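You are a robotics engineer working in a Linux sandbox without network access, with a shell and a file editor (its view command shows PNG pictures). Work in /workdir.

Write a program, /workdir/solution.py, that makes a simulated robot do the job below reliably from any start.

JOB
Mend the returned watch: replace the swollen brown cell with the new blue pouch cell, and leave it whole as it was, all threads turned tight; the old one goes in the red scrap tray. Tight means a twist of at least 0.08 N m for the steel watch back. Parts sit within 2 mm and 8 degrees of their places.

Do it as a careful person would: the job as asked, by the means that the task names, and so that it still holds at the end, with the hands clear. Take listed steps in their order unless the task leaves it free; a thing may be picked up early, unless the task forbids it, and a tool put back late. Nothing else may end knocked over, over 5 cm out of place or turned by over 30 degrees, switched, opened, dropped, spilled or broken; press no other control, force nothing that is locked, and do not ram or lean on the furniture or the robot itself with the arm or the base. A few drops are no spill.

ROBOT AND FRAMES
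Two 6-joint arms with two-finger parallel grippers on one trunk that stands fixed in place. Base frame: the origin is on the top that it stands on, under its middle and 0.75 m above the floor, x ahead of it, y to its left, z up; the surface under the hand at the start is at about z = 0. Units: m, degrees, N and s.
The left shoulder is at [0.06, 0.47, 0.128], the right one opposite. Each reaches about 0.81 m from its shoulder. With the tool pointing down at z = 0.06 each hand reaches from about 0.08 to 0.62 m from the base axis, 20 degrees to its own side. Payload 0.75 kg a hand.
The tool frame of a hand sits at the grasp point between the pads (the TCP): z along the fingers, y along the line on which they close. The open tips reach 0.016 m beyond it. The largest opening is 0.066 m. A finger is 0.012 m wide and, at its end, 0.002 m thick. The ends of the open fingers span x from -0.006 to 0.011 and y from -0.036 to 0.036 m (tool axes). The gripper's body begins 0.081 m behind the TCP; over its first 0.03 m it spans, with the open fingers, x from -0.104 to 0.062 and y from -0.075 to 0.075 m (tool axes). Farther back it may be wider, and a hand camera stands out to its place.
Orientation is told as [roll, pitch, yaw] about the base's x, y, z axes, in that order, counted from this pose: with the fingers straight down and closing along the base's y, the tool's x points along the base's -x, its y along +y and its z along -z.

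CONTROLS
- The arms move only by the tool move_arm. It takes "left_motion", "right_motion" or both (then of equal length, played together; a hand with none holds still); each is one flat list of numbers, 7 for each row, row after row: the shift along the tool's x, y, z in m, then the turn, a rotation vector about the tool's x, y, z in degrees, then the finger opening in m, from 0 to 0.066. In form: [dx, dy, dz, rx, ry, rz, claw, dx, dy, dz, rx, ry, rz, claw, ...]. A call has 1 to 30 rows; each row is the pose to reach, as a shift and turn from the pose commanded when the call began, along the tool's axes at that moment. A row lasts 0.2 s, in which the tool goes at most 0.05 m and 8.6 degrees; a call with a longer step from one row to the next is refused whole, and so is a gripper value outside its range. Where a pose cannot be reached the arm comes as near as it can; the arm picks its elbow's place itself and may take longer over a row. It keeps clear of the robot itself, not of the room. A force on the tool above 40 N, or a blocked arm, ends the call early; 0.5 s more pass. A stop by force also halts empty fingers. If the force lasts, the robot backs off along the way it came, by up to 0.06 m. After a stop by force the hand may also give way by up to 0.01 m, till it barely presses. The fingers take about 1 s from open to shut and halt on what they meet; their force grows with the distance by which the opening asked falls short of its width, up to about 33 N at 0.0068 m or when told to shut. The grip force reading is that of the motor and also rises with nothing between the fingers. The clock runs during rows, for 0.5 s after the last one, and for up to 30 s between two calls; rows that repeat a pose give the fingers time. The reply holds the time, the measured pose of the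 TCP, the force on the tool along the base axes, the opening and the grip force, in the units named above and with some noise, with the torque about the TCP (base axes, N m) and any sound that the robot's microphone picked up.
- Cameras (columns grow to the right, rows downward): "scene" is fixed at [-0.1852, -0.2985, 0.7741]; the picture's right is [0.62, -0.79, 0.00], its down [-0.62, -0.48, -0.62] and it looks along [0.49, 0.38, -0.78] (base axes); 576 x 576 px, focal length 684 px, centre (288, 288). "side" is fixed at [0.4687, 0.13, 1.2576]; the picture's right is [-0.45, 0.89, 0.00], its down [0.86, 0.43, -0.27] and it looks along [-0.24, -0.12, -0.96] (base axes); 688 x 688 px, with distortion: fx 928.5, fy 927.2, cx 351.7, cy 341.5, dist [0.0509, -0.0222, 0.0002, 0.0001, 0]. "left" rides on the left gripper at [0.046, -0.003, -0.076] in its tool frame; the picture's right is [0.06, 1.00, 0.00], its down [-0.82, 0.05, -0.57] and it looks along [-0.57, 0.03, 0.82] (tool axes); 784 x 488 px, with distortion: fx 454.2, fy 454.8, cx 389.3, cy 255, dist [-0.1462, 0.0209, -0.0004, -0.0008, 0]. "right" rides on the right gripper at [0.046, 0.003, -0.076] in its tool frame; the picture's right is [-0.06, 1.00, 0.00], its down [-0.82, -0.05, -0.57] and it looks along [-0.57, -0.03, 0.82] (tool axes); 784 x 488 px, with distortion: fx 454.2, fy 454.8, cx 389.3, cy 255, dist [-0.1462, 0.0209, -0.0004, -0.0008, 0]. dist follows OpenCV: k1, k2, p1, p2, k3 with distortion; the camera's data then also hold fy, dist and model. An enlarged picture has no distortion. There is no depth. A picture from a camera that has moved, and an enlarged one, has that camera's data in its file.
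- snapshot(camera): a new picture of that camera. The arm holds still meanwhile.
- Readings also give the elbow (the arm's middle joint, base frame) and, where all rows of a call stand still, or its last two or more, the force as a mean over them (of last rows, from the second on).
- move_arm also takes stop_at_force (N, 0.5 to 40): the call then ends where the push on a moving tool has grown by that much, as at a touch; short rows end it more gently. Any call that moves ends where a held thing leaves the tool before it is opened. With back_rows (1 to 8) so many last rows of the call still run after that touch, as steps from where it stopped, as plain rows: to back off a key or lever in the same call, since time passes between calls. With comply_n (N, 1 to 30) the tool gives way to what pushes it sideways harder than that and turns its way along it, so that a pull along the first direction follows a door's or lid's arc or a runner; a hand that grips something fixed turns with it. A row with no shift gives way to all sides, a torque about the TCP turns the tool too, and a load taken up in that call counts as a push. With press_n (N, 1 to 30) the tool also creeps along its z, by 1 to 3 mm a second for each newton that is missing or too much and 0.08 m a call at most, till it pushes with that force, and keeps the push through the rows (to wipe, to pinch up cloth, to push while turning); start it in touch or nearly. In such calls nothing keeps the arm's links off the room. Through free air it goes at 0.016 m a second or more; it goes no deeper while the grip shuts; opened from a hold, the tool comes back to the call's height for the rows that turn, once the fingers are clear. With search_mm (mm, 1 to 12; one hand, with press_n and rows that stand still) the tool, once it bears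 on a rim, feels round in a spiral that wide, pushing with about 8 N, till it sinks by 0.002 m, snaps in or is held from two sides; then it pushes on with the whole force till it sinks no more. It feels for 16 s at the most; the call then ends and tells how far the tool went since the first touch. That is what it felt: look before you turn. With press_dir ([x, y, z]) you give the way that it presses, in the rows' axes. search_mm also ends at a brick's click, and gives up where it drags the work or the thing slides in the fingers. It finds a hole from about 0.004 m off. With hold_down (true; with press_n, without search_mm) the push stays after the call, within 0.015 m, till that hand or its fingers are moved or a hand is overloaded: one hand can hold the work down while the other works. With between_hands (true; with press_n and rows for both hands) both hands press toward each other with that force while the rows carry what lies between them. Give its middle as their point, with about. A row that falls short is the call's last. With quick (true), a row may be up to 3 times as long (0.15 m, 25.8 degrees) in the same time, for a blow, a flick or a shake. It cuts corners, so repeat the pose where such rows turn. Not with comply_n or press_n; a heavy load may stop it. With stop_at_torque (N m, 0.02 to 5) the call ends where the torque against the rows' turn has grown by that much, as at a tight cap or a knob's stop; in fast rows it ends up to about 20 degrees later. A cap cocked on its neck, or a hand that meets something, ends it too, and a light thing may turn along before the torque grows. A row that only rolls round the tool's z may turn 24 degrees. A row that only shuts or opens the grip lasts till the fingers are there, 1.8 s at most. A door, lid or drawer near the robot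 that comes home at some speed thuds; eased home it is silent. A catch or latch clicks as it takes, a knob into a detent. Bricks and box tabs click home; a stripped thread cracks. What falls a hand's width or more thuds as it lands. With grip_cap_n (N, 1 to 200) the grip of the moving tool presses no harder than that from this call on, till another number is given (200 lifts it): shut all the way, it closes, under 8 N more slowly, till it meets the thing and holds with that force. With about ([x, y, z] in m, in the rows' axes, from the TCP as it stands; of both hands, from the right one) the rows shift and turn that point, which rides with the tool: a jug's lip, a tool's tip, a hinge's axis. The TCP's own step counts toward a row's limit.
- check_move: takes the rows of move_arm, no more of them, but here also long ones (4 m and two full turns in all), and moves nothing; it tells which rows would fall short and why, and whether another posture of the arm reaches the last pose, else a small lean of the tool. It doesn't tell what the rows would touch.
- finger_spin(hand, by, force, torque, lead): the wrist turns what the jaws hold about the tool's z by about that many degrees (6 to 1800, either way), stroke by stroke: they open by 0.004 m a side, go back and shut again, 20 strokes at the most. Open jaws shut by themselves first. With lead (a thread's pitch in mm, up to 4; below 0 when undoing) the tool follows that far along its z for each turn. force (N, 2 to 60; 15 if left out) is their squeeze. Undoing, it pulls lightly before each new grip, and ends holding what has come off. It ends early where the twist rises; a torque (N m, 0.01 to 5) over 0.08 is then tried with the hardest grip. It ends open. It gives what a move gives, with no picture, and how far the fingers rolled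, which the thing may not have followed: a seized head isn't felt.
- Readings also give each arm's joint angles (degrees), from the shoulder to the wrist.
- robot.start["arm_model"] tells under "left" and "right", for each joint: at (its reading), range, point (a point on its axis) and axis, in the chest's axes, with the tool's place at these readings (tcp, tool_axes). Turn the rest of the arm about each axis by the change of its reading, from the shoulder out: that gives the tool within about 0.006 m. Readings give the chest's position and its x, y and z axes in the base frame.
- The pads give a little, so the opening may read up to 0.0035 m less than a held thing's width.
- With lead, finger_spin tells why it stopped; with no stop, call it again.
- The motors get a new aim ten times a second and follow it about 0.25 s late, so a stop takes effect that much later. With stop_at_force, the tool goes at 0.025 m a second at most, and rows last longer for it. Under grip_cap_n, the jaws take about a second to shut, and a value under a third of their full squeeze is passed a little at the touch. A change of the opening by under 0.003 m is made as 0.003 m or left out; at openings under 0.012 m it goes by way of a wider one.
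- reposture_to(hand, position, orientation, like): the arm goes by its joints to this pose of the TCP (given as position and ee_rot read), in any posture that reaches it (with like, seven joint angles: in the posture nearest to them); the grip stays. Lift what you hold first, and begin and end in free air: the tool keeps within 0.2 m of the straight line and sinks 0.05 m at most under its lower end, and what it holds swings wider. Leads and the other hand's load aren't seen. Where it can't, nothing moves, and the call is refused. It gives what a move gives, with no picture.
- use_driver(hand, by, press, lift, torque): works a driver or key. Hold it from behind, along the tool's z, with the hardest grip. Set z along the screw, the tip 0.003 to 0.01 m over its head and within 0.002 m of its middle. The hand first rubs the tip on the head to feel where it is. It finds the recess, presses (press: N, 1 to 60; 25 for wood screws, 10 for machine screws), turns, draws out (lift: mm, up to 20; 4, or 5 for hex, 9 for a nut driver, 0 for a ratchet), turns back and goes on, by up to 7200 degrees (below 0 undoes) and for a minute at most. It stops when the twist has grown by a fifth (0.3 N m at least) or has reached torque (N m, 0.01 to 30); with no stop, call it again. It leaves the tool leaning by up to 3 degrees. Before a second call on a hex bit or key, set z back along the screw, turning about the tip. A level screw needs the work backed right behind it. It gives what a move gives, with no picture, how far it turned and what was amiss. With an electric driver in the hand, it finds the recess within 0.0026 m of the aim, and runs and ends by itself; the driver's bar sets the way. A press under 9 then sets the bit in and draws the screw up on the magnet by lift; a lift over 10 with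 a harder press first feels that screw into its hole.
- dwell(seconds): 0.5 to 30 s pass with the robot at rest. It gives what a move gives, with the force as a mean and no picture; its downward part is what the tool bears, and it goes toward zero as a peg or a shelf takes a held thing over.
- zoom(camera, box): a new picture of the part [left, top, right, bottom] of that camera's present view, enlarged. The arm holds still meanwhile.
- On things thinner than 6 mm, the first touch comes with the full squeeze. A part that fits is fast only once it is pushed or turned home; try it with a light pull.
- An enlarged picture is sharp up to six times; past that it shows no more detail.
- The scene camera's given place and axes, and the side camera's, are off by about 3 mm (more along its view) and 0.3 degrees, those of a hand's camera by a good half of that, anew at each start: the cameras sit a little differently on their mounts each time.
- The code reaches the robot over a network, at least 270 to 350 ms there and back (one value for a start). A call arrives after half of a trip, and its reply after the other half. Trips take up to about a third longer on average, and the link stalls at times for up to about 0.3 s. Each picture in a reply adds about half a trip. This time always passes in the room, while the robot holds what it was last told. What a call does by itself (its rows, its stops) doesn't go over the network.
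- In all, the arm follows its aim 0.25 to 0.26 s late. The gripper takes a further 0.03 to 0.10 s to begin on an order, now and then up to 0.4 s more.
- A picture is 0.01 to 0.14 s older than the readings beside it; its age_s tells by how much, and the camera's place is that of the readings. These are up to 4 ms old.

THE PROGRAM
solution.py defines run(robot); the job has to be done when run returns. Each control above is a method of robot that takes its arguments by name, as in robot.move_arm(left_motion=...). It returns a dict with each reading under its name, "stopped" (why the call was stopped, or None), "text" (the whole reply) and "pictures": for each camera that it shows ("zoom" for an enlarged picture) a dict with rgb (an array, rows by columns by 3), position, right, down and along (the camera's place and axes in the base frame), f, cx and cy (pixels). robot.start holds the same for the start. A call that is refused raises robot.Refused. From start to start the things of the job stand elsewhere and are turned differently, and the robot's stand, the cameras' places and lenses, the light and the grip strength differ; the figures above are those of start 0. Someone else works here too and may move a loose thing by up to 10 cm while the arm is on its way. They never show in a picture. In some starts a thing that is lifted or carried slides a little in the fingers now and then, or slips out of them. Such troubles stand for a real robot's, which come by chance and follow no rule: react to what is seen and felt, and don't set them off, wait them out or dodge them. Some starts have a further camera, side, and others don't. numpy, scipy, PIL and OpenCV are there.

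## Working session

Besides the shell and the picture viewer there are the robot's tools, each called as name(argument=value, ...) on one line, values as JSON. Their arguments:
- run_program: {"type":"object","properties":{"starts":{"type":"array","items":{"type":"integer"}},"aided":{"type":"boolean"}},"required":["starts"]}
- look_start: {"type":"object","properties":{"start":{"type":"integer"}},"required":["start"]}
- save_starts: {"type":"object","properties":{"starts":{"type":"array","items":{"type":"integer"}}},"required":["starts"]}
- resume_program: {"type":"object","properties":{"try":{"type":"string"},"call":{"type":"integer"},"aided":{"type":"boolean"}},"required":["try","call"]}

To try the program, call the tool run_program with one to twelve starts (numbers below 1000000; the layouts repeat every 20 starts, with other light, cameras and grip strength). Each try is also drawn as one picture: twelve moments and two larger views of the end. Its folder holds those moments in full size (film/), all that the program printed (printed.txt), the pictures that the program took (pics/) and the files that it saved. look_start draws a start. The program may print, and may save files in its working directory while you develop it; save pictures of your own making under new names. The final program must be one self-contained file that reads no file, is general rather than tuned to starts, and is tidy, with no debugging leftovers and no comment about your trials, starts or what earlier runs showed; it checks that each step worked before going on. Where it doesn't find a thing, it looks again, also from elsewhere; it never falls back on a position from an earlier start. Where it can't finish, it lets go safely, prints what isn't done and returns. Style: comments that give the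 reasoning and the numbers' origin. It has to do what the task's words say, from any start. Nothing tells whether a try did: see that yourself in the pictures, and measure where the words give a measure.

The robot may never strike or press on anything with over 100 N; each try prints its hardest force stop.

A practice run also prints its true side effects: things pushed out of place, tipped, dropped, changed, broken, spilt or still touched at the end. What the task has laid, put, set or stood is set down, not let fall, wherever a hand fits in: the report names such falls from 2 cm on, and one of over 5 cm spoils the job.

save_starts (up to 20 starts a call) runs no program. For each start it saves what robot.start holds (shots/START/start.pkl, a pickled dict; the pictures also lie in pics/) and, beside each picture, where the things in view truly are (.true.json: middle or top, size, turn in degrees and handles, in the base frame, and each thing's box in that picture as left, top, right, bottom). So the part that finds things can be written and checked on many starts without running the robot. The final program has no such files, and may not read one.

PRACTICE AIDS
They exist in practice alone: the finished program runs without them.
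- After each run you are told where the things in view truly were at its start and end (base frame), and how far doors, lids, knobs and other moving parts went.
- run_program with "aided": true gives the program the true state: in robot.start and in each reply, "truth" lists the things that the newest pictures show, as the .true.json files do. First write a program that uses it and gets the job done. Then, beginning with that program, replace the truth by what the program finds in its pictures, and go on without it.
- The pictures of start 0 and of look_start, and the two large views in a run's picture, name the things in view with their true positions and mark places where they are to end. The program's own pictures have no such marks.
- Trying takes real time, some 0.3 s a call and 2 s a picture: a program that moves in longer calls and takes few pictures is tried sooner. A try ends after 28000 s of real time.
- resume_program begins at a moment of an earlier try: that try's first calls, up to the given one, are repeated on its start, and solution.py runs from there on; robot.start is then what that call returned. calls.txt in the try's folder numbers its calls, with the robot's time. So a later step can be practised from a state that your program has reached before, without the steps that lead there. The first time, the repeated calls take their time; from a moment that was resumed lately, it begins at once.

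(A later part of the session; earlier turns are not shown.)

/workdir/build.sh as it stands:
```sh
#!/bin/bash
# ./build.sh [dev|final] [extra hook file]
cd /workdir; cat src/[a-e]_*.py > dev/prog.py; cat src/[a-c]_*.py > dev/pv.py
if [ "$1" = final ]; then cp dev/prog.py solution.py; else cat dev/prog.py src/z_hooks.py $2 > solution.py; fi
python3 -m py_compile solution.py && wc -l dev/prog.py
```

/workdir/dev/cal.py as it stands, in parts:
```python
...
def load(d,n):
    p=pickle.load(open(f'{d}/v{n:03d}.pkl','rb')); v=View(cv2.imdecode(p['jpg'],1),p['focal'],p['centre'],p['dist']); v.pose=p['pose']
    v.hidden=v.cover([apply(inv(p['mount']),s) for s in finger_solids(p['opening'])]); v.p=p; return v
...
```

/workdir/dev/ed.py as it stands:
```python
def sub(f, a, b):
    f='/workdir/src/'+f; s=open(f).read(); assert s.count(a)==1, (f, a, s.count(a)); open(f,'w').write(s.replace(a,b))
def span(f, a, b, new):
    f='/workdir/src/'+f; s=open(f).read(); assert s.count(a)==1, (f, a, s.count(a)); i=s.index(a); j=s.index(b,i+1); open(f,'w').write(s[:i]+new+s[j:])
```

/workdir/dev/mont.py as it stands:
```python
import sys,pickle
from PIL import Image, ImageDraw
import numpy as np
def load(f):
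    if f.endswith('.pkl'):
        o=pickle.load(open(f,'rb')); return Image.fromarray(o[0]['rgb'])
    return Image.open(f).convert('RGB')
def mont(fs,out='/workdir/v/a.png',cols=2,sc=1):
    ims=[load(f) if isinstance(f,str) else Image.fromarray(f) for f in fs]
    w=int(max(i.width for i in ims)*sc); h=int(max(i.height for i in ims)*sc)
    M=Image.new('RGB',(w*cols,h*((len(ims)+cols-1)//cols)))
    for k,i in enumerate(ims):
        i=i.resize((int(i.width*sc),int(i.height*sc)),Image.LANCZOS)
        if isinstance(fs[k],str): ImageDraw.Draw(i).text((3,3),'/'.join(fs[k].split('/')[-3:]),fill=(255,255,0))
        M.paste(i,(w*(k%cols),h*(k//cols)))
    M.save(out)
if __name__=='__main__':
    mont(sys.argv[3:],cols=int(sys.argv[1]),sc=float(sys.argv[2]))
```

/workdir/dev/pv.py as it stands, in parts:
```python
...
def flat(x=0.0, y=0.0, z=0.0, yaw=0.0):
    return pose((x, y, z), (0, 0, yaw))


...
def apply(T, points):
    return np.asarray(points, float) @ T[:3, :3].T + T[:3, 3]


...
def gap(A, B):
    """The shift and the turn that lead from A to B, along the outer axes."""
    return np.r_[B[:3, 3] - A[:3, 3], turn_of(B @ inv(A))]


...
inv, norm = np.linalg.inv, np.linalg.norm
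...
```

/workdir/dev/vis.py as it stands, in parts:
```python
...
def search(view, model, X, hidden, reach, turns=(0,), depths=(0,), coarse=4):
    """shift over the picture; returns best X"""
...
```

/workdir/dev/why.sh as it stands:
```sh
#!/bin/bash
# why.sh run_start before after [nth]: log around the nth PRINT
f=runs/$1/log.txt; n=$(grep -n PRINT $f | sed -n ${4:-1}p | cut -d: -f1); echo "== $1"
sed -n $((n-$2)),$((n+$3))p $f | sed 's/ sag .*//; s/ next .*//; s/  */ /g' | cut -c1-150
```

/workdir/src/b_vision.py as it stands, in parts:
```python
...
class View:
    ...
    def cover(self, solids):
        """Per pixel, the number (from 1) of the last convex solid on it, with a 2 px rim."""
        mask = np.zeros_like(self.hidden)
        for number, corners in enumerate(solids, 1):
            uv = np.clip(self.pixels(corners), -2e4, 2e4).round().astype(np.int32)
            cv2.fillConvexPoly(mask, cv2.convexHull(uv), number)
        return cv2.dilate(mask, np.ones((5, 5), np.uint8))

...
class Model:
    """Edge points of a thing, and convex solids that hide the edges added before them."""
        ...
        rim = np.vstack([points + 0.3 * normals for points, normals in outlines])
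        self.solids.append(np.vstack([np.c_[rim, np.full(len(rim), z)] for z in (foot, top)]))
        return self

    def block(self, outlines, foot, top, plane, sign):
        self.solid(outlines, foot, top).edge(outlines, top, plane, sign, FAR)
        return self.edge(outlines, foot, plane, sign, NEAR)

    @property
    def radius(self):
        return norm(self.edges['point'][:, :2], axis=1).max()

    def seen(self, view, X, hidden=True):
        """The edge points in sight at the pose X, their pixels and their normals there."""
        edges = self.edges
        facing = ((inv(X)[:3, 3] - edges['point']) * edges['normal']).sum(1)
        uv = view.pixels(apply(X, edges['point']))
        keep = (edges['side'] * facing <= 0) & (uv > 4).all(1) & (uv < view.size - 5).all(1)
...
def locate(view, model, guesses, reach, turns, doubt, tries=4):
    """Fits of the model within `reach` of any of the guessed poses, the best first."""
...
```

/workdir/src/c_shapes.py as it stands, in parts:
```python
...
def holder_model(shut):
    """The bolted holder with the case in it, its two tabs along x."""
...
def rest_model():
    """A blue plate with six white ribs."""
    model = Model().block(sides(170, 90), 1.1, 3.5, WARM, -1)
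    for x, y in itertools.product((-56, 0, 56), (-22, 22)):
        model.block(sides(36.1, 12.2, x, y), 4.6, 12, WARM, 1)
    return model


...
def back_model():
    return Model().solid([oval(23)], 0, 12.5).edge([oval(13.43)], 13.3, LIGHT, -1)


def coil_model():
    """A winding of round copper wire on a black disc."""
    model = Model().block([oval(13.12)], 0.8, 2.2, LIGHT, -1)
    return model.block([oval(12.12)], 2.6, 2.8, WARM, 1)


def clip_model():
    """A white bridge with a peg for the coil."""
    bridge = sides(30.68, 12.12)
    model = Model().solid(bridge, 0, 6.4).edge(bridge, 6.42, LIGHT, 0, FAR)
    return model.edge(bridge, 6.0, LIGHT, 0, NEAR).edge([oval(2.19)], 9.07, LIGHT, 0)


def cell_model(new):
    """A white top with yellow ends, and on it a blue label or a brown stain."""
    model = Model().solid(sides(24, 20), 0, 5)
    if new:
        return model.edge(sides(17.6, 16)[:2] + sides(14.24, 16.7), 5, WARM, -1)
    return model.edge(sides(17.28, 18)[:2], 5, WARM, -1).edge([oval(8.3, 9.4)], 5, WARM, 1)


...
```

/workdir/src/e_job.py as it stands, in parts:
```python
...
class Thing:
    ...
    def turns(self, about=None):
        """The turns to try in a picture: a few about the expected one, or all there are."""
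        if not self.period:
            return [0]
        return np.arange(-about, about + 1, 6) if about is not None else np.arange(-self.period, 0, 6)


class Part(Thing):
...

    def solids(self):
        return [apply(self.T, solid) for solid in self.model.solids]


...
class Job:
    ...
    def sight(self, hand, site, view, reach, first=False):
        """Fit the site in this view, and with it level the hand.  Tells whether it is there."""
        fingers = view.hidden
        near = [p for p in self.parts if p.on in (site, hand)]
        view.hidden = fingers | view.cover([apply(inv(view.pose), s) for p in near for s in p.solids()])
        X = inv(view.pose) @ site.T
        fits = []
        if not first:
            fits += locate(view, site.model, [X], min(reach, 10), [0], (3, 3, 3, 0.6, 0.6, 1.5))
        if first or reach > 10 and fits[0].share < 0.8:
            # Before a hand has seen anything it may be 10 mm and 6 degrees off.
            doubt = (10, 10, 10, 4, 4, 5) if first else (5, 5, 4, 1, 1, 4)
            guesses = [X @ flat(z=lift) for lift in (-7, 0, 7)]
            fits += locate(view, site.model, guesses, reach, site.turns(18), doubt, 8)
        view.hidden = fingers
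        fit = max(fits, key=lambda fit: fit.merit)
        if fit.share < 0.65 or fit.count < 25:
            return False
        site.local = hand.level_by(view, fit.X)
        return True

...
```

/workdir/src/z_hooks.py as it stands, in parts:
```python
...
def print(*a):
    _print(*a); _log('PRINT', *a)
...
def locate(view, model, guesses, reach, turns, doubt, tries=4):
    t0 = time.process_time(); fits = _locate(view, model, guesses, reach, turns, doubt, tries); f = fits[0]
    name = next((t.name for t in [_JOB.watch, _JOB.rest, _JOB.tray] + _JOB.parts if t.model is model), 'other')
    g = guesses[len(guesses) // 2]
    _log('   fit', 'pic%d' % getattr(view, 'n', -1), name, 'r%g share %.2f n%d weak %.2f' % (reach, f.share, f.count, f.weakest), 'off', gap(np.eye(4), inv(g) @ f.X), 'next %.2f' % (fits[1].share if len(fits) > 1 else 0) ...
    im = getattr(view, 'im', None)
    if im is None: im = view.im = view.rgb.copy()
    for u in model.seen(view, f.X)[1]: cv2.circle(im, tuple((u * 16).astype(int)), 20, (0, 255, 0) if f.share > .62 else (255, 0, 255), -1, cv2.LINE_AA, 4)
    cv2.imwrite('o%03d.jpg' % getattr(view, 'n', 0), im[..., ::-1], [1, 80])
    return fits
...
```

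```bash
cd /workdir; dev/why.sh 027_start204 14 6; python3 dev/mont.py 2 1 runs/027_start204/o037.jpg runs/027_start219/o037.jpg
```

```text
== 027_start204
 408.4 grip (28,) w 27.5 f 0.0
 410.4 move l [100. 178. 28.] err [ 0.9 -0.5 -0.9] F [0.1, 2.1, -7.8]
 412.6 move l [100. 178. 59.] err [ 0.1 -0.2 -1.37] F [-1.2, 0.3, -9.8]
 412.6 fit pic36 scrap tray r5 share 1.00 n48 weak 1.00 off [ 0.32 -0.28 -0.06 -0. 0.06 -0.01]
 412.6 fit pic36 swollen cell r7 share 0.88 n71 weak 0.76 off [ 0.48 -0.31 0.72 0.27 1.13 -0.07]
 412.6 look swollen cell in site [ 0.87 -0.23 2.93] [ 0.22 1.05 -0.09] 
 412.6 TAKE new cell real 385
 412.6 PARK left real 385
 421.1 move l [100. 178. 217.] err [-0.4 0.5 0.49] F [1.0, 0.3, -8.7]
 433.9 move l [323. 470. 217.] err [-0.4 -0.1 0.85] F [-8.6, -1.7, -5.4]
 447.2 move r [ 98. -155. 215.] err [ 1.26 -0.74 -1.12] F [-0.9, -8.6, -5.3]
 453.2 move r [ 97. -154. 59.] err [-0.24 0.66 -1.4 ] F [1.8, 0.1, 5.3]
 455.7 grip (28,) w 27.7 f 0.1
 455.7 fit pic37 parts rest r70 share 0.46 n58 weak 0.00 off [ 2.12 -8.84 1.21 -0.01 -0.08 -0.06]
 455.7 PRINT the parts rest is not where it was
 455.7 FIND_SITE right parts rest real 413
 455.7 fit pic38 parts rest r100 share 0.32 n194 weak 0.00 off [-199.52 485.38 0.39 -0. -0.01 -104. ]
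 455.7 fit pic39 parts rest r100 share 0.35 n206 weak 0.00 off [-133.98 103.3 0.31 -0.01 -0.04 -62.7 ]
 455.7 PRINT Giving up: the parts rest is not to be seen. Not done: put in the new cell; put back the clip; press the clip home; put back the coil; sc
 462.2 grip (66.0,) w 65.8 f 0.1
 466.7 move r [ 96. -152. 137.] err [-0.2 0.7 0.58] F [-1.0, 2.2, -7.2]
```

View /workdir/v/a.png

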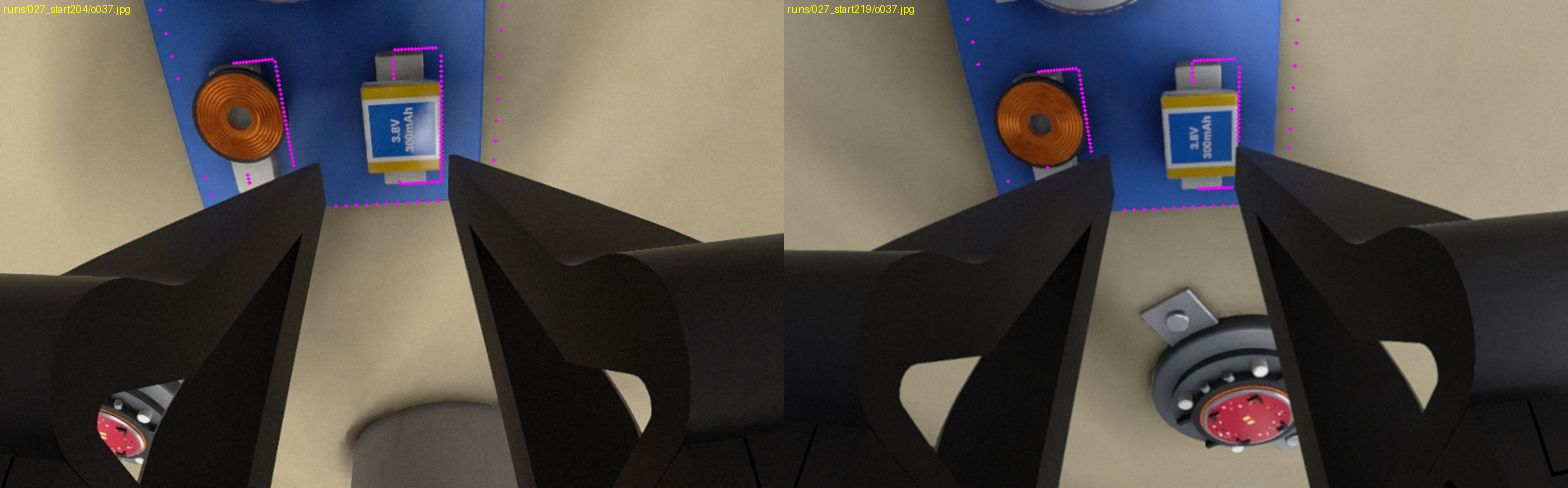

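```bash
cd /workdir && cat dev/ed.py && cat > /tmp/e1.py <<'EOF'
import sys; sys.path.insert(0,'dev')
from ed import *
sub('src/b_vision.py','''    @property
    def radius(self):''','''    def under(self, solids):
        """The same thing with these solids standing on it."""
        model = Model()
        model.edges, model.solids = self.edges, self.solids + solids
        return model

    @property
    def radius(self):''')
span('src/e_job.py','''        fingers = view.hidden
        near =''','''        fit = max(fits''','''        fingers = view.hidden
        model = site.model.under([s for p in self.parts if p.on is site for s in p.solids(site.T)])
        view.hidden = fingers | view.cover([s for p in self.parts if p.on is hand for s in p.solids(view.pose)])
        X = inv(view.pose) @ site.T
        fits = []
        if not first:
            fits += locate(view, model, [X], min(reach, 10), [0], (3, 3, 3, 0.6, 0.6, 1.5))
        if first or reach > 10 and fits[0].share < 0.8:
            # Before a hand has seen anything it may be 10 mm and 6 degrees off.
            doubt = (10, 10, 10, 4, 4, 5) if first else (5, 5, 4, 1, 1, 4)
            guesses = [X @ flat(z=lift) for lift in (-7, 0, 7)]
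            fits += locate(view, model, guesses, reach, site.turns(18), doubt, 8)
        view.hidden = fingers
''')
sub('src/e_job.py','''    def solids(self):
        return [apply(self.T, solid) for solid in self.model.solids]''','''    def solids(self, frame):
        return [apply(inv(frame) @ self.T, solid) for solid in self.model.solids]''')
sub('src/z_hooks.py','t.model is model','t.model.edges is model.edges')
EOF
python3 /tmp/e1.py && ./build.sh && cat > dev/q2.py <<'EOF'
from cal import *
for d,n,site in ('027_start204',37,'parts rest'),('027_start219',37,'parts rest'),('027_start211',63,'watch'):
    v=load('runs/'+d,n); th=v.p['things']; M={'coil':coil_model(),'clip':clip_model(),'back':back_model(),'new cell':cell_model(True)}
    m=(rest_model() if site!='watch' else holder_model(False)).under([apply(inv(th[site])@th[k],s) for k,m in M.items() for s in m.solids])
    X=inv(v.pose)@th[site]; f=locate(v,m,[X],10,[0],(3,3,3,.6,.6,1.5))[0]; print(f.share,f.count,gap(np.eye(4),inv(X)@f.X))
    for f in locate(v,m,[X@flat(z=z) for z in (-7,0,7)],70,np.arange(-18,19,6),(5,5,4,1,1,4),8)[:3]: print('  ',f.share,f.count,gap(np.eye(4),inv(X)@f.X))
EOF
python3 dev/q2.py
```

```text
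def sub(f, a, b):
    f='/workdir/src/'+f; s=open(f).read(); assert s.count(a)==1, (f, a, s.count(a)); open(f,'w').write(s.replace(a,b))
def span(f, a, b, new):
    f='/workdir/src/'+f; s=open(f).read(); assert s.count(a)==1, (f, a, s.count(a)); i=s.index(a); j=s.index(b,i+1); open(f,'w').write(s[:i]+new+s[j:])
0.5396825396825397 68 [ 2.22 -8.82  1.4   0.03 -0.05 -0.03]
0.5192307692307693 54 [ -1.   -11.83   0.21  -0.    -0.06  -0.24]
0.8846153846153846 115 [-0.03  0.02  0.37  0.04  0.38 -0.08]Traceback (most recent call last):
  File "/tmp/e1.py", line 3, in <module>
    sub('src/b_vision.py','''    @property
    ~~~^^^^^^^^^^^^^^^^^^^^^^^^^^^^^^^^^^^
        def radius(self):''','''    def under(self, solids):
        ^^^^^^^^^^^^^^^^^^^^^^^^^^^^^^^^^^^^^^^^^^^^^^^^^^^^
    ...<5 lines>...
        @property
        ^^^^^^^^^
        def radius(self):''')
        ^^^^^^^^^^^^^^^^^^^^^
  File "/workdir/dev/ed.py", line 2, in sub
    f='/workdir/src/'+f; s=open(f).read(); assert s.count(a)==1, (f, a, s.count(a)); open(f,'w').write(s.replace(a,b))
                           ~~~~^^^
FileNotFoundError: [Errno 2] No such file or directory: '/workdir/src/src/b_vision.py'
```

```bash
cd /workdir && sed -i "s#'src/#'#" /tmp/e1.py && python3 /tmp/e1.py && ./build.sh && cat > dev/q2.py <<'EOF'
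from cal import *
for d,n,site in ('027_start204',37,'parts rest'),('027_start219',37,'parts rest'),('027_start211',63,'watch'):
    v=load('runs/'+d,n); th=v.p['things']; M={'coil':coil_model(),'clip':clip_model(),'back':back_model(),'new cell':cell_model(True)}
    m=(rest_model() if site!='watch' else holder_model(False)).under([apply(inv(th[site])@th[k],s) for k,m in M.items() for s in m.solids])
    X=inv(v.pose)@th[site]; f=locate(v,m,[X],10,[0],(3,3,3,.6,.6,1.5))[0]; print(f.share,f.count,gap(np.eye(4),inv(X)@f.X))
    for f in locate(v,m,[X@flat(z=z) for z in (-7,0,7)],70,np.arange(-18,19,6),(5,5,4,1,1,4),8)[:3]: print('  ',f.share,f.count,gap(np.eye(4),inv(X)@f.X))
EOF
python3 dev/q2.py
```

```text
1324 dev/prog.py
1.0 88 [ 2.02 -4.57  0.73 -0.26  0.05 -0.06]
   1.0 91 [ 2.08 -4.46  1.09 -0.66 -0.2   0.07]
   1.0 88 [ 2.05 -4.48  0.82 -0.57 -0.02  0.03]
   1.0 88 [ 2.   -4.49  0.51 -0.47  0.19  0.02]
1.0 76 [-0.92 -7.01  0.36 -0.05 -0.08 -0.13]
   0.44525547445255476 61 [-56.93  -6.9    0.34  -0.01   0.03  -0.16]
   0.49107142857142855 55 [-31.45  -6.97   0.29   0.02  -0.11  -0.16]
   0.4732142857142857 53 [-33.69  -6.85   0.27  -0.02   0.13   0.35]
0.8888888888888888 104 [-0.02  0.01  0.36  0.04  0.31 -0.09]
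   0.8818897637795275 112 [-0.05  0.04  0.24  0.01  0.51  0.06]
   0.8833333333333333 106 [-0.01  0.01  0.4   0.07  0.39 -0.1 ]
   0.8823529411764706 105 [-0.03  0.02  0.31  0.06  0.43 -0.09]
```

run_program(starts=[300,301,302,303,304,305,307,311,314,316,317,319])

```text
start 300: the program ran to its end; ended at 802 s after 449 calls; force stops 0; side effects: none; picture: runs/028_start300/film.png
truly, at the start (base frame, m): blue pouch cell middle [0.186, -0.149, 0.015], turned -93.0 degrees; round watch case middle [0.32, -0.07, 0.019], turned -90.0 degrees; steel watch back middle [0.32, -0.07, 0.026], turned -90.0 degrees; red scrap tray top [0.3, 0.159, 0.004], turned -117.0 degrees; red scrap tray middle [0.3, 0.159, 0.013], turned -117.0 degrees; repair leaflet middle [0.523, -0.027, 0.133], turned -96.0 degrees; small blue parts rest middle [0.205, -0.206, 0.006], turned -93.0 degrees
truly, at the end (base frame, m): blue pouch cell middle [0.32, -0.07, 0.024], turned -90.0 degrees; round watch case middle [0.32, -0.07, 0.019], turned -90.0 degrees; steel watch back middle [0.32, -0.07, 0.026], turned -30.0 degrees; swollen brown cell middle [0.301, 0.158, 0.007], turned -27.0 degrees; red scrap tray top [0.3, 0.159, 0.004], turned -117.0 degrees; repair leaflet middle [0.523, -0.027, 0.133], turned -96.0 degrees; small blue parts rest middle [0.205, -0.206, 0.006], turned -93.0 degrees; red scrap tray middle [0.3, 0.159, 0.013], turned -117.0 degrees
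the back is tight at 0.32 N m
The watch is mended.

start 301: the program ran to its end; ended at 919 s after 540 calls; force stops 0; side effects: none; picture: runs/028_start301/film.png
truly, at the start (base frame, m): blue pouch cell middle [0.088, -0.113, 0.015], turned -75.0 degrees; round watch case middle [0.17, 0.03, 0.019], turned -90.0 degrees; steel watch back middle [0.17, 0.03, 0.026], turned -90.0 degrees; red scrap tray top [0.166, 0.228, 0.004], turned -101.0 degrees; repair leaflet middle [0.408, 0.141, 0.133], turned -96.0 degrees; red scrap tray middle [0.166, 0.228, 0.013], turned -101.0 degrees; small blue parts rest middle [0.124, -0.162, 0.006], turned -75.0 degrees
truly, at the end (base frame, m): blue pouch cell middle [0.17, 0.03, 0.024], turned -90.0 degrees; round watch case middle [0.17, 0.03, 0.019], turned -90.0 degrees; steel watch back middle [0.17, 0.03, 0.026], turned -47.0 degrees; swollen brown cell middle [0.165, 0.227, 0.007], turned -102.0 degrees; red scrap tray top [0.166, 0.228, 0.004], turned -101.0 degrees; red scrap tray middle [0.166, 0.228, 0.013], turned -101.0 degrees; small blue parts rest middle [0.124, -0.162, 0.006], turned -75.0 degrees; repair leaflet middle [0.408, 0.141, 0.133], turned -96.0 degrees
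put back the clip: the clip has left the fingers
the back is tight at 0.28 N m
The watch is mended.

start 302: the program ran to its end; ended at 855 s after 509 calls; force stops 0; side effects: none; picture: runs/028_start302/film.png
truly, at the start (base frame, m): blue pouch cell middle [0.155, -0.094, 0.015], turned -110.0 degrees; round watch case middle [0.17, 0.03, 0.019], turned -90.0 degrees; steel watch back middle [0.17, 0.03, 0.026], turned -90.0 degrees; red scrap tray top [0.093, 0.171, 0.004], turned -70.0 degrees; repair leaflet middle [0.411, 0.013, 0.133], turned -107.0 degrees; small blue parts rest middle [0.157, -0.154, 0.006], turned -110.0 degrees; red scrap tray middle [0.093, 0.171, 0.013], turned -70.0 degrees
truly, at the end (base frame, m): blue pouch cell middle [0.17, 0.03, 0.024], turned -90.0 degrees; round watch case middle [0.17, 0.03, 0.019], turned -90.0 degrees; steel watch back middle [0.17, 0.03, 0.026], turned -36.0 degrees; swollen brown cell middle [0.095, 0.171, 0.007], turned -69.0 degrees; red scrap tray top [0.093, 0.171, 0.004], turned -70.0 degrees; red scrap tray middle [0.093, 0.171, 0.013], turned -70.0 degrees; small blue parts rest middle [0.157, -0.154, 0.006], turned -110.0 degrees; repair leaflet middle [0.411, 0.013, 0.133], turned -107.0 degrees
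the back is tight at 0.23 N m
The watch is mended.

start 303: the program ran to its end; ended at 891 s after 530 calls; force stops 0; side effects: none; picture: runs/028_start303/film.png
truly, at the start (base frame, m): blue pouch cell middle [0.129, -0.184, 0.015], turned -88.0 degrees; round watch case middle [0.22, -0.07, 0.019], turned -90.0 degrees; steel watch back middle [0.22, -0.07, 0.026], turned -90.0 degrees; red scrap tray top [0.118, 0.124, 0.004], turned -94.0 degrees; repair leaflet middle [0.41, -0.163, 0.133], turned -89.0 degrees; red scrap tray middle [0.118, 0.124, 0.013], turned -94.0 degrees; small blue parts rest middle [0.153, -0.24, 0.006], turned -88.0 degrees
truly, at the end (base frame, m): blue pouch cell middle [0.22, -0.07, 0.024], turned -90.0 degrees; round watch case middle [0.22, -0.07, 0.019], turned -90.0 degrees; steel watch back middle [0.22, -0.07, 0.026], turned -50.0 degrees; swollen brown cell middle [0.116, 0.121, 0.007], turned -94.0 degrees; red scrap tray top [0.118, 0.124, 0.004], turned -94.0 degrees; repair leaflet middle [0.41, -0.163, 0.133], turned -89.0 degrees; small blue parts rest middle [0.153, -0.239, 0.006], turned -88.0 degrees; red scrap tray middle [0.118, 0.124, 0.013], turned -94.0 degrees
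the back is tight at 0.28 N m
The watch is mended.

start 304: the program ran to its end; ended at 893 s after 506 calls; force stops 0; side effects: none; picture: runs/028_start304/film.png
truly, at the start (base frame, m): blue pouch cell middle [0.098, -0.159, 0.015], turned -63.0 degrees; round watch case middle [0.17, 0.03, 0.019], turned -90.0 degrees; steel watch back middle [0.17, 0.03, 0.026], turned -90.0 degrees; red scrap tray top [0.096, 0.169, 0.004], turned -104.0 degrees; repair leaflet middle [0.425, 0.112, 0.133], turned -71.0 degrees; small blue parts rest middle [0.143, -0.199, 0.006], turned -63.0 degrees; red scrap tray middle [0.096, 0.169, 0.013], turned -104.0 degrees
truly, at the end (base frame, m): blue pouch cell middle [0.17, 0.03, 0.024], turned -90.0 degrees; round watch case middle [0.17, 0.03, 0.019], turned -90.0 degrees; steel watch back middle [0.17, 0.03, 0.026], turned -46.0 degrees; swollen brown cell middle [0.097, 0.168, 0.007], turned -104.0 degrees; red scrap tray top [0.096, 0.169, 0.004], turned -104.0 degrees; red scrap tray middle [0.096, 0.169, 0.013], turned -104.0 degrees; repair leaflet middle [0.425, 0.112, 0.133], turned -71.0 degrees; small blue parts rest middle [0.143, -0.199, 0.006], turned -63.0 degrees
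the back is tight at 0.26 N m
The watch is mended.

start 305: the program ran to its end; ended at 960 s after 564 calls; force stops 0; side effects: none; picture: runs/028_start305/film.png
truly, at the start (base frame, m): blue pouch cell middle [0.269, -0.172, 0.015], turned -132.0 degrees; round watch case middle [0.27, -0.02, 0.019], turned -90.0 degrees; steel watch back middle [0.27, -0.02, 0.026], turned -90.0 degrees; red scrap tray top [0.201, 0.133, 0.004], turned -65.0 degrees; repair leaflet middle [0.488, -0.153, 0.133], turned -85.0 degrees; small blue parts rest middle [0.249, -0.228, 0.006], turned -132.0 degrees; red scrap tray middle [0.201, 0.133, 0.013], turned -65.0 degrees
truly, at the end (base frame, m): blue pouch cell middle [0.27, -0.02, 0.024], turned -90.0 degrees; round watch case middle [0.27, -0.02, 0.019], turned -90.0 degrees; steel watch back middle [0.27, -0.02, 0.026], turned -26.0 degrees; swollen brown cell middle [0.202, 0.131, 0.007], turned -65.0 degrees; red scrap tray top [0.201, 0.133, 0.004], turned -65.0 degrees; red scrap tray middle [0.201, 0.133, 0.013], turned -65.0 degrees; small blue parts rest middle [0.249, -0.228, 0.006], turned -132.0 degrees; repair leaflet middle [0.488, -0.153, 0.133], turned -85.0 degrees
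the back is tight at 0.24 N m
The watch is mended.

start 307: the program ran to its end; ended at 899 s after 523 calls; force stops 0; side effects: none; picture: runs/028_start307/film.png
truly, at the start (base frame, m): blue pouch cell middle [0.001, -0.201, 0.015], turned -76.0 degrees; round watch case middle [0.12, -0.07, 0.019], turned -90.0 degrees; steel watch back middle [0.12, -0.07, 0.026], turned -90.0 degrees; red scrap tray top [0.12, 0.128, 0.004], turned -72.0 degrees; repair leaflet middle [0.374, -0.084, 0.133], turned -94.0 degrees
truly, at the end (base frame, m): blue pouch cell middle [0.12, -0.07, 0.024], turned -90.0 degrees; round watch case middle [0.12, -0.07, 0.019], turned -90.0 degrees; steel watch back middle [0.12, -0.07, 0.026], turned -32.0 degrees; swollen brown cell middle [0.119, 0.126, 0.007], turned -73.0 degrees; red scrap tray top [0.12, 0.128, 0.004], turned -72.0 degrees; red scrap tray middle [0.12, 0.128, 0.013], turned -72.0 degrees; small blue parts rest middle [0.036, -0.25, 0.006], turned -76.0 degrees; repair leaflet middle [0.374, -0.084, 0.133], turned -94.0 degrees
put the swollen cell in the tray: the fingers have missed the swollen cell
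the back is tight at 0.23 N m
The watch is mended.

start 311: the program ran to its end; ended at 742 s after 438 calls; force stops 0; side effects: none; picture: runs/028_start311/film.png
truly, at the start (base frame, m): blue pouch cell middle [0.087, -0.097, 0.015], turned -97.0 degrees; round watch case middle [0.22, -0.07, 0.019], turned -90.0 degrees; steel watch back middle [0.22, -0.07, 0.026], turned -90.0 degrees; red scrap tray top [0.131, 0.067, 0.004], turned -78.0 degrees; repair leaflet middle [0.429, -0.082, 0.133], turned -95.0 degrees; red scrap tray middle [0.131, 0.067, 0.013], turned -78.0 degrees; small blue parts rest middle [0.102, -0.155, 0.006], turned -97.0 degrees
truly, at the end (base frame, m): blue pouch cell middle [0.22, -0.07, 0.024], turned -90.0 degrees; round watch case middle [0.22, -0.07, 0.019], turned -90.0 degrees; steel watch back middle [0.22, -0.07, 0.026], turned -44.0 degrees; swollen brown cell middle [0.132, 0.069, 0.007], turned -78.0 degrees; red scrap tray top [0.131, 0.067, 0.004], turned -78.0 degrees; small blue parts rest middle [0.102, -0.155, 0.006], turned -97.0 degrees; repair leaflet middle [0.429, -0.082, 0.133], turned -95.0 degrees; red scrap tray middle [0.131, 0.067, 0.013], turned -78.0 degrees
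the back is tight at 0.30 N m
The watch is mended.

start 314: the program ran to its end; ended at 948 s after 568 calls; force stops 0; side effects: none; picture: runs/028_start314/film.png
truly, at the start (base frame, m): blue pouch cell middle [0.134, -0.18, 0.015], turned -98.0 degrees; round watch case middle [0.27, -0.02, 0.019], turned -90.0 degrees; steel watch back middle [0.27, -0.02, 0.026], turned -90.0 degrees; red scrap tray top [0.2, 0.158, 0.004], turned -68.0 degrees; repair leaflet middle [0.517, -0.111, 0.133], turned -101.0 degrees; red scrap tray middle [0.2, 0.158, 0.013], turned -68.0 degrees; small blue parts rest middle [0.149, -0.238, 0.006], turned -98.0 degrees
truly, at the end (base frame, m): blue pouch cell middle [0.27, -0.02, 0.024], turned -90.0 degrees; round watch case middle [0.27, -0.02, 0.019], turned -90.0 degrees; steel watch back middle [0.27, -0.02, 0.026], turned -43.0 degrees; swollen brown cell middle [0.199, 0.157, 0.007], turned -69.0 degrees; red scrap tray top [0.2, 0.158, 0.004], turned -68.0 degrees; red scrap tray middle [0.2, 0.158, 0.013], turned -68.0 degrees; repair leaflet middle [0.517, -0.111, 0.133], turned -101.0 degrees; small blue parts rest middle [0.149, -0.238, 0.006], turned -98.0 degrees
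the back is tight at 0.25 N m
The watch is mended.

start 316: the program ran to its end; ended at 938 s after 559 calls; force stops 0; side effects: none; picture: runs/028_start316/film.png
truly, at the start (base frame, m): blue pouch cell middle [0.156, -0.132, 0.015], turned -125.0 degrees; round watch case middle [0.17, 0.03, 0.019], turned -90.0 degrees; steel watch back middle [0.17, 0.03, 0.026], turned -90.0 degrees; red scrap tray top [0.074, 0.167, 0.004], turned -114.0 degrees; repair leaflet middle [0.425, -0.051, 0.133], turned -94.0 degrees; red scrap tray middle [0.074, 0.167, 0.013], turned -114.0 degrees; small blue parts rest middle [0.142, -0.19, 0.006], turned -125.0 degrees
truly, at the end (base frame, m): blue pouch cell middle [0.17, 0.03, 0.024], turned -90.0 degrees; round watch case middle [0.17, 0.03, 0.019], turned -90.0 degrees; steel watch back middle [0.17, 0.03, 0.026], turned -31.0 degrees; swollen brown cell middle [0.073, 0.164, 0.007], turned -114.0 degrees; red scrap tray top [0.074, 0.167, 0.004], turned -114.0 degrees; red scrap tray middle [0.074, 0.167, 0.013], turned -114.0 degrees; repair leaflet middle [0.425, -0.051, 0.133], turned -94.0 degrees; small blue parts rest middle [0.142, -0.19, 0.006], turned -125.0 degrees
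the back is tight at 0.37 N m
The watch is mended.

start 317: the program ran to its end; ended at 845 s after 488 calls; force stops 0; side effects: none; picture: runs/028_start317/film.png
truly, at the start (base frame, m): blue pouch cell middle [0.176, -0.13, 0.015], turned -106.0 degrees; round watch case middle [0.17, 0.03, 0.019], turned -90.0 degrees; steel watch back middle [0.17, 0.03, 0.026], turned -90.0 degrees; red scrap tray top [0.086, 0.245, 0.004], turned -82.0 degrees; repair leaflet middle [0.429, 0.011, 0.133], turned -79.0 degrees; small blue parts rest middle [0.182, -0.19, 0.006], turned -106.0 degrees; red scrap tray middle [0.086, 0.245, 0.013], turned -82.0 degrees
truly, at the end (base frame, m): blue pouch cell middle [0.17, 0.03, 0.024], turned -90.0 degrees; round watch case middle [0.17, 0.03, 0.019], turned -90.0 degrees; steel watch back middle [0.17, 0.03, 0.026], turned -25.0 degrees; swollen brown cell middle [0.085, 0.244, 0.007], turned -82.0 degrees; red scrap tray top [0.086, 0.245, 0.004], turned -82.0 degrees; repair leaflet middle [0.429, 0.011, 0.133], turned -79.0 degrees; small blue parts rest middle [0.182, -0.19, 0.006], turned -106.0 degrees; red scrap tray middle [0.086, 0.245, 0.013], turned -82.0 degrees
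the back is tight at 0.27 N m
The watch is mended.

start 319: the program ran to its end; ended at 990 s after 599 calls; force stops 0; side effects: none; picture: runs/028_start319/film.png
truly, at the start (base frame, m): blue pouch cell middle [0.219, -0.133, 0.015], turned -122.0 degrees; round watch case middle [0.27, -0.02, 0.019], turned -90.0 degrees; steel watch back middle [0.27, -0.02, 0.026], turned -90.0 degrees; red scrap tray top [0.166, 0.179, 0.004], turned -75.0 degrees; small blue parts rest middle [0.207, -0.192, 0.006], turned -122.0 degrees; repair leaflet middle [0.53, -0.015, 0.133], turned -75.0 degrees; red scrap tray middle [0.166, 0.179, 0.013], turned -75.0 degrees
truly, at the end (base frame, m): blue pouch cell middle [0.27, -0.02, 0.024], turned -90.0 degrees; round watch case middle [0.27, -0.02, 0.019], turned -90.0 degrees; steel watch back middle [0.27, -0.02, 0.026], turned -48.0 degrees; swollen brown cell middle [0.164, 0.18, 0.007], turned -75.0 degrees; red scrap tray top [0.166, 0.179, 0.004], turned -75.0 degrees; small blue parts rest middle [0.207, -0.192, 0.006], turned -122.0 degrees; repair leaflet middle [0.53, -0.015, 0.133], turned -75.0 degrees; red scrap tray middle [0.166, 0.179, 0.013], turned -75.0 degrees
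the back is tight at 0.22 N m
The watch is mended.
```

```bash
cd /workdir && cp -r src hist/src_028 && ls runs/028_start301 runs/028_start301/film | head -40; grep -h PRINT runs/028_*/log.txt | grep -v -e mended -e tight; dev/why.sh 028_start301 10 22; dev/why.sh 028_start307 12 14
```

```text
runs/028_start301:
calls.txt
film
film.png
log.txt
o001.jpg
o002.jpg
o003.jpg
o004.jpg
o005.jpg
o006.jpg
o007.jpg
o008.jpg
o009.jpg
o010.jpg
o011.jpg
o012.jpg
o013.jpg
o014.jpg
o015.jpg
o016.jpg
o017.jpg
o018.jpg
o019.jpg
o020.jpg
o021.jpg
o022.jpg
o023.jpg
o024.jpg
o025.jpg
o026.jpg
o027.jpg
o028.jpg
o029.jpg
o030.jpg
o031.jpg
o032.jpg
o033.jpg
o034.jpg
o035.jpg
 589.7 PRINT put back the clip: the clip has left the fingers
 401.2 PRINT put the swollen cell in the tray: the fingers have missed the swollen cell
== 028_start301
 568.0 go 2 err [ 0.48 0.52 0.53 -0.41 -0.05 0.02] tipz 16.4 F [-0.5, -2.6, -1.4]
 568.0 fit pic52 parts rest r5 share 1.00 n180 weak 1.00 off [ 0.06 -0.38 0. -0.13 0.1 0.05]
 568.0 fit pic52 clip r7 share 0.94 n96 weak 0.75 off [ 0. 0.07 -0.1 0.18 -0.12 -0. ]
 568.0 look clip in site [49.24 21.45 6.78] [ 0.08 -0.41 89.68] 
 573.5 go 3 err [ 0.22 -0.1 -0.04 -0.57 0.18 0.07] tipz 9.8 F [-1.6, -6.4, -3.8]
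 575.8 grip (0, 200) w 30.0 f 27.5
 578.0 move r [ 163. -209. 39.] err [-0.1 0.2 -0.7] F [-0.4, -0.3, -8.8]
 578.0 PUT right clip watch real 522
 580.0 move r [ 163. -209. 60.] err [-0.4 0.1 0.15] F [-0.1, -1.6, -8.5]
 589.7 TEXT stopped in row 5 (right hand): the held thing left the tool; the commanded pose is now the measured one
 589.7 PRINT put back the clip: the clip has left the fingers
 591.4 FIND_PART clip real 533
 594.0 grip (66.0,) w 65.9 f 0.1
 596.2 move r [180. 0. 108.] err [ 0.6 0.9 11.56] F [-0.9, -1.6, -6.6]
 600.1 move r [172. -19. 105.] err [1.21 1.26 9.24] F [4.2, 17.6, 0.5]
 600.1 fit pic53 watch r10 share 0.84 n332 weak 0.10 off [ 0.08 3.24 -1.99 0.46 -0.04 0.07]
 600.1 fit pic53 clip r55 share 0.98 n100 weak 0.96 off [ 9.87 -24.24 -10.09 -4.52 1.26 -172.09]
 600.1 TAKE clip real 541
 604.1 move r [185. -22. 110.] err [-0.26 -0.37 2.84] F [-3.0, -9.8, -1.0]
 606.2 move r [185. -22. 60.] err [-0.36 -0.77 0.16] F [0.6, 2.2, 4.4]
 608.8 grip (39,) w 38.9 f 0.1
 610.9 go 1 err [-0.26 -0.37 0.15 0.14 0.04 -0.04] tipz 17.1 F [0.6, 1.3, 4.3]
 610.9 fit pic54 clip r7 share 0.93 n95 weak 0.70 off [-2.56 -0.38 2.91 -0.94 2.55 0.85]
 610.9 look clip in site [183.14 -25.26 2.95] [-0.25 5.48 8.75] 
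 617.5 go 4 err [ 0.3 0.58 0.69 -0. -0.01 0.09] tipz 12.6 F [3.2, 10.1, 0.4]
 617.5 fit pic55 clip r7 share 0.96 n98 weak 0.80 off [-1.08 -0.56 -0.48 -0.24 0.71 0.39]
 617.5 look clip in site [182.12 -25.99 2.57] [-0.52 6.18 9.15] 
 620.1 go 1 err [ 0.23 0.29 -0.39 0.11 -0.11 -0.22] tipz 5.1 F [0.9, 2.8, 5.1]
 622.3 grip (0, 200) w 30.0 f 27.1
 624.5 move r [184. -22. 35.] err [-0.1 0.6 -0.4] F [-0.7, -1.8, -7.0]
 624.5 PUT right clip watch real 557
 626.6 move r [184. -21. 59.] err [ 0. 0.4 -0.62] F [-0.2, -1.9, -8.0]
 633.1 move r [181. 22. 59.] err [-0.73 -0.8 -0.64] F [-3.7, -17.7, -2.5]
== 028_start307
 377.6 fit pic32 watch r10 share 0.95 n263 weak 0.22 off [-5.97 -5.86 -0.81 0.14 0.02 4.38]
 383.6 go 3 err [-0.05 -0.06 -1.14 0.28 0.09 -0.33] tipz 35.6 F [2.2, -22.1, -0.5]
 383.6 fit pic33 watch r5 share 0.96 n212 weak 0.86 off [ 0.06 -0.2 -0.03 -0.12 0.12 0.23]
 383.6 fit pic33 swollen cell r7 share 0.98 n79 weak 0.95 off [-0.06 0.02 0.19 -0.18 -0.05 0.1 ]
 383.6 look swollen cell in site [-0.06 0.02 21.62] [-0.18 -0.05 0.1 ] 
 387.7 go 2 err [ 0.3 -0.45 -0.29 -0.26 -0.05 0.13] tipz 28.6 F [0.9, -10.2, 1.4]
 387.7 fit pic34 watch r5 share 0.95 n205 weak 0.84 off [ 0.06 0.23 0. -0.02 -0. 0.08]
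 387.7 fit pic34 swollen cell r7 share 0.98 n79 weak 0.95 off [-0.01 -0.02 0.01 -0.14 -0. -0.06]
 387.7 look swollen cell in site [-0.07 0. 21.63] [-0.32 -0.05 0.03] 
 396.0 go 5 err [ 0.08 0.38 0.49 -0.26 -0.06 0.11] tipz 23.4 F [1.9, -5.3, 0.6]
 398.8 grip (0, 8) w 10.6 f 0.1
 401.2 grip (28,) w 28.1 f 0.1
 401.2 PRINT put the swollen cell in the tray: the fingers have missed the swollen cell
 401.2 TAKE swollen cell real 363
 403.2 move l [117. -74. 59.] err [ 0.2 -0.7 -1. ] F [-0.3, -0.1, -5.7]
 404.7 move l [118. -73. 61.] err [ 1.08 -0.42 1.12] F [-2.5, 16.4, -1.4]
 406.8 grip (28,) w 28.1 f 0.2
 406.8 fit pic35 watch r10 share 0.95 n266 weak 0.40 off [ 0.03 -0.23 0.09 0.02 -0.14 -0.19]
 409.4 go 1 err [ 0.34 0.17 0.38 0.19 -0.13 0.01] tipz 37.3 F [0.9, -2.3, 5.3]
 409.4 fit pic36 watch r5 share 0.96 n211 weak 0.86 off [-0.11 0.14 -0.21 -0.05 0.12 0.06]
 409.4 fit pic36 swollen cell r7 share 0.96 n78 weak 0.93 off [ 0.09 0.36 -0.04 -0.35 0.04 -0.09]
 409.4 look swollen cell in site [ 0.02 0.36 21.59] [-0.67 -0.02 -0.05] 
 424.2 go 9 err [ 0.3 -0.75 1.64 -0.03 0.02 -0.07] tipz 30.5 F [-2.6, 19.0, -2.1]
 424.2 fit pic37 watch r5 share 0.96 n208 weak 0.86 off [ 0.28 -0.11 0.3 -0. 0.03 0.13]
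 424.2 fit pic37 swollen cell r7 share 0.96 n78 weak 0.93 off [ 0.01 -0.05 0. -0.46 -0.1 -0.26]
 424.2 look swollen cell in site [ 0.03 0.32 21.59] [-1.13 -0.12 -0.31] 
 432.7 go 5 err [-0.35 -0.03 0.94 -0.16 0.02 -0.14] tipz 23.8 F [0.6, -10.2, 0.2]
```

View /workdir/runs/028_start301/film.png

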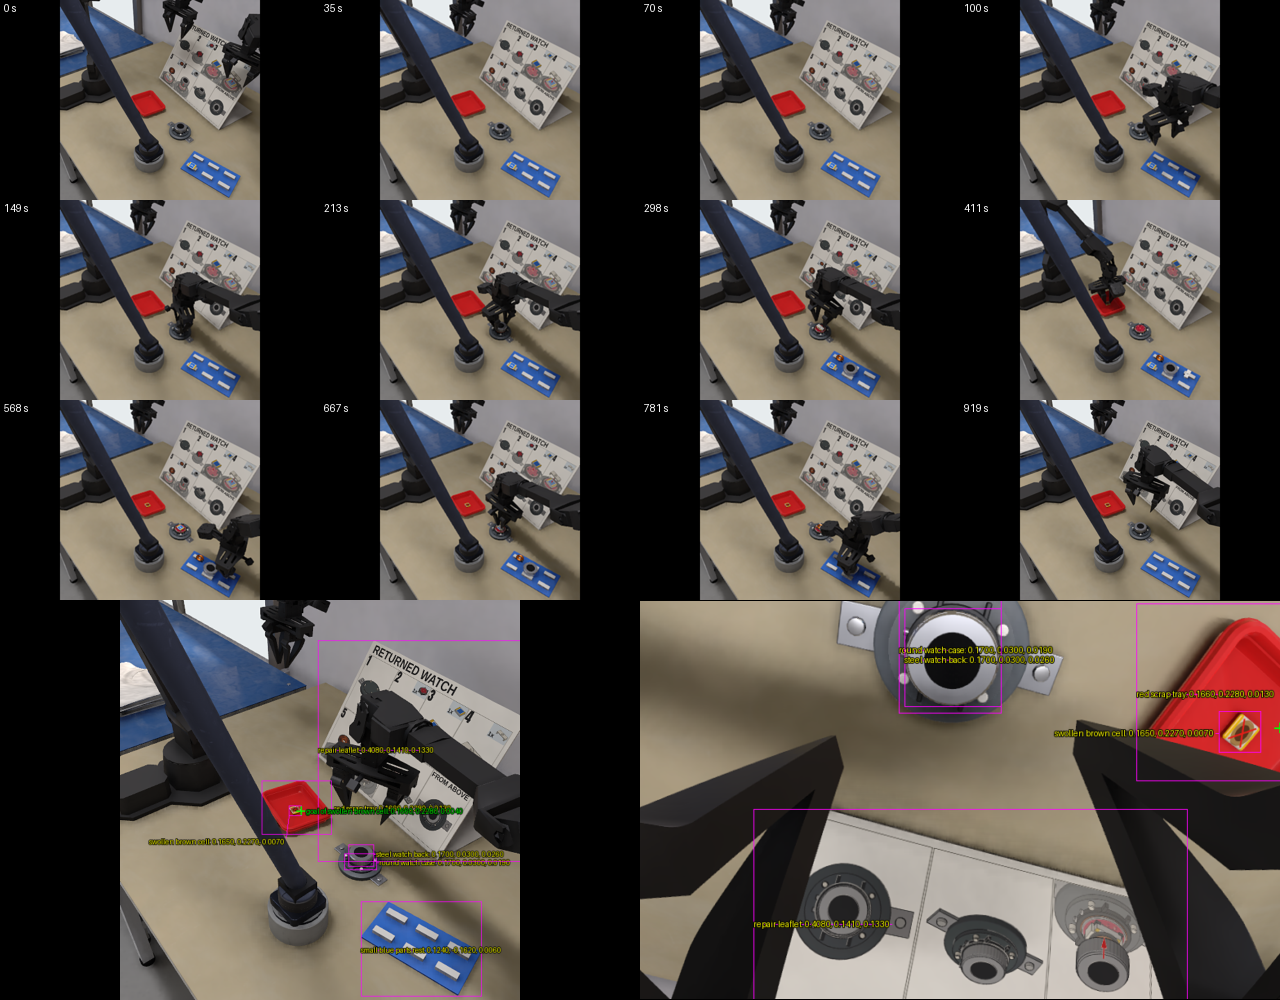

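```bash
cd /workdir && grep -l "left the" runs/*/log.txt runs/*/printed.txt 2>/dev/null | sort -u | head -30; for f in $(grep -l "has left the" runs/*/log.txt); do echo $f; grep -B6 "has left the" $f | sed 's/ sag .*//; s/  */ /g' | cut -c1-130 | grep -v fit; done; python3 - <<'EOF'
import glob,re,numpy as np
np.set_printoptions(precision=1,suppress=True,linewidth=200)
num=r'-?\d+\.?\d*(?:e-?\d+)?'
R={}
for d in sorted(glob.glob('runs/02[678]_*')):
    first=True
    for l in open(d+'/log.txt'):
        if ' PUT ' in l or 'SCREW_ON' in l: first=True
        if 'in hand' in l and first:
            first=False
            name=re.search(r'look (.*?) in site',l).group(1)
            R.setdefault(name,[]).append((d[-3:],np.array([float(x) for x in re.findall(num,l.split('in hand')[1])])))
for n,r in R.items():
    A=np.array([v for _,v in r]); print(n,len(A),'median',np.median(A,0)[:3],'mad',np.median(np.abs(A-np.median(A,0)),0)[:3])
    for s,v in r:
        if np.abs(v[:3]-np.median(A,0)[:3]).max()>1.5: print('    ',s,v)
EOF
```

```text
runs/018_start14/printed.txt
runs/026_start114/log.txt
runs/026_start114/printed.txt
runs/027_start210/log.txt
runs/027_start210/printed.txt
runs/028_start301/log.txt
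runs/028_start301/printed.txt
runs/026_start114/log.txt
 646.5 look back in site [ 0.56 0.09 12.1 ] [-0.31 0.04 0.03] 
 649.2 go 1 err [ 0.07 -0.07 -0.05 0.19 -0.1 0.01] tipz 18.1 F [1.2, 2.1, 6.2]
 652.0 grip (0, 20) w 44.2 f 19.0
 654.3 move r [ 156. -247. 49.] err [-0.1 1.3 0.9] F [0.5, 0.8, -8.1]
 657.0 TEXT right joints allow a turn about the tool's z of: [90.0, -250.0] | stopped in row 5 (right hand): the held thing left t
 657.0 PRINT screw on the back: the back has left the fingers
runs/027_start210/log.txt
 552.6 go 5 err [-0.8 0.01 -0.05 -0.01 0.5 0.02] tipz 9.8 F [-2.2, -0.5, -4.8]
 554.9 grip (0, 200) w 29.6 f 33.2
 557.2 move r [ 207. -286. 41.] err [ 0.1 -0.4 0.7] F [0.7, 2.6, -8.3]
 557.2 PUT right clip watch real 508
 559.1 move r [ 206. -287. 60.] err [-0.5 -0.6 0.19] F [1.0, 0.3, -8.9]
 561.5 TEXT stopped in row 6 (right hand): the held thing left the tool; the commanded pose is now the measured one
 561.5 PRINT put back the clip: the clip has left the fingers
runs/028_start301/log.txt
 573.5 go 3 err [ 0.22 -0.1 -0.04 -0.57 0.18 0.07] tipz 9.8 F [-1.6, -6.4, -3.8]
 575.8 grip (0, 200) w 30.0 f 27.5
 578.0 move r [ 163. -209. 39.] err [-0.1 0.2 -0.7] F [-0.4, -0.3, -8.8]
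 578.0 PUT right clip watch real 522
 580.0 move r [ 163. -209. 60.] err [-0.4 0.1 0.15] F [-0.1, -1.6, -8.5]
 589.7 TEXT stopped in row 5 (right hand): the held thing left the tool; the commanded pose is now the measured one
 589.7 PRINT put back the clip: the clip has left the fingers
back 58 median [ 2.9 -0.1 -5.3] mad [0.4 0.  0.7]
     105 [  4.   -0.1  -6.9  -0.5   0.1 -89.8]
     209 [  5.   -0.   -5.2  -0.4   0.4 -90. ]
coil 64 median [-0.2 -0.1  0.7] mad [0.5 0.  0.5]
     100 [ -1.9  -0.   -0.3   1.   -1.1 179.8]
     209 [  -0.5   -0.1   -0.8   -0.6    0.6 -179.9]
     216 [ -1.7  -0.1   0.6   1.1   1.1 179.8]
     301 [ -1.1  -0.1   2.7   1.3  -0.2 179.9]
     314 [ -1.   -0.1  -1.2   2.   -0.1 180. ]
     316 [   1.    -0.1    3.7   -1.7   -0.6 -179.9]
clip 60 median [-0.3 -0.  -2.5] mad [0.4 0.  0.4]
     209 [ -1.8  -0.1  -2.9  -0.3   0.3 -90. ]
     212 [ -0.9   0.   -4.6  -1.    1.4 -90. ]
     215 [ -0.   -0.1  -5.   -0.3   0.2 -90.1]
     319 [ -0.9  -0.1  -4.2   0.2   0.2 -89.8]
swollen cell 8 median [ 0.1 -0.  -1.4] mad [0.6 0.1 0.4]
     100 [-3.5 -0.  -2.2 -0.5 20.4  0.2]
new cell 29 median [-0.3 -0.1 -0.9] mad [0.5 0.  0.3]
     319 [  1.8  -0.2  -0.4   0.6   0.4 180. ]
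```

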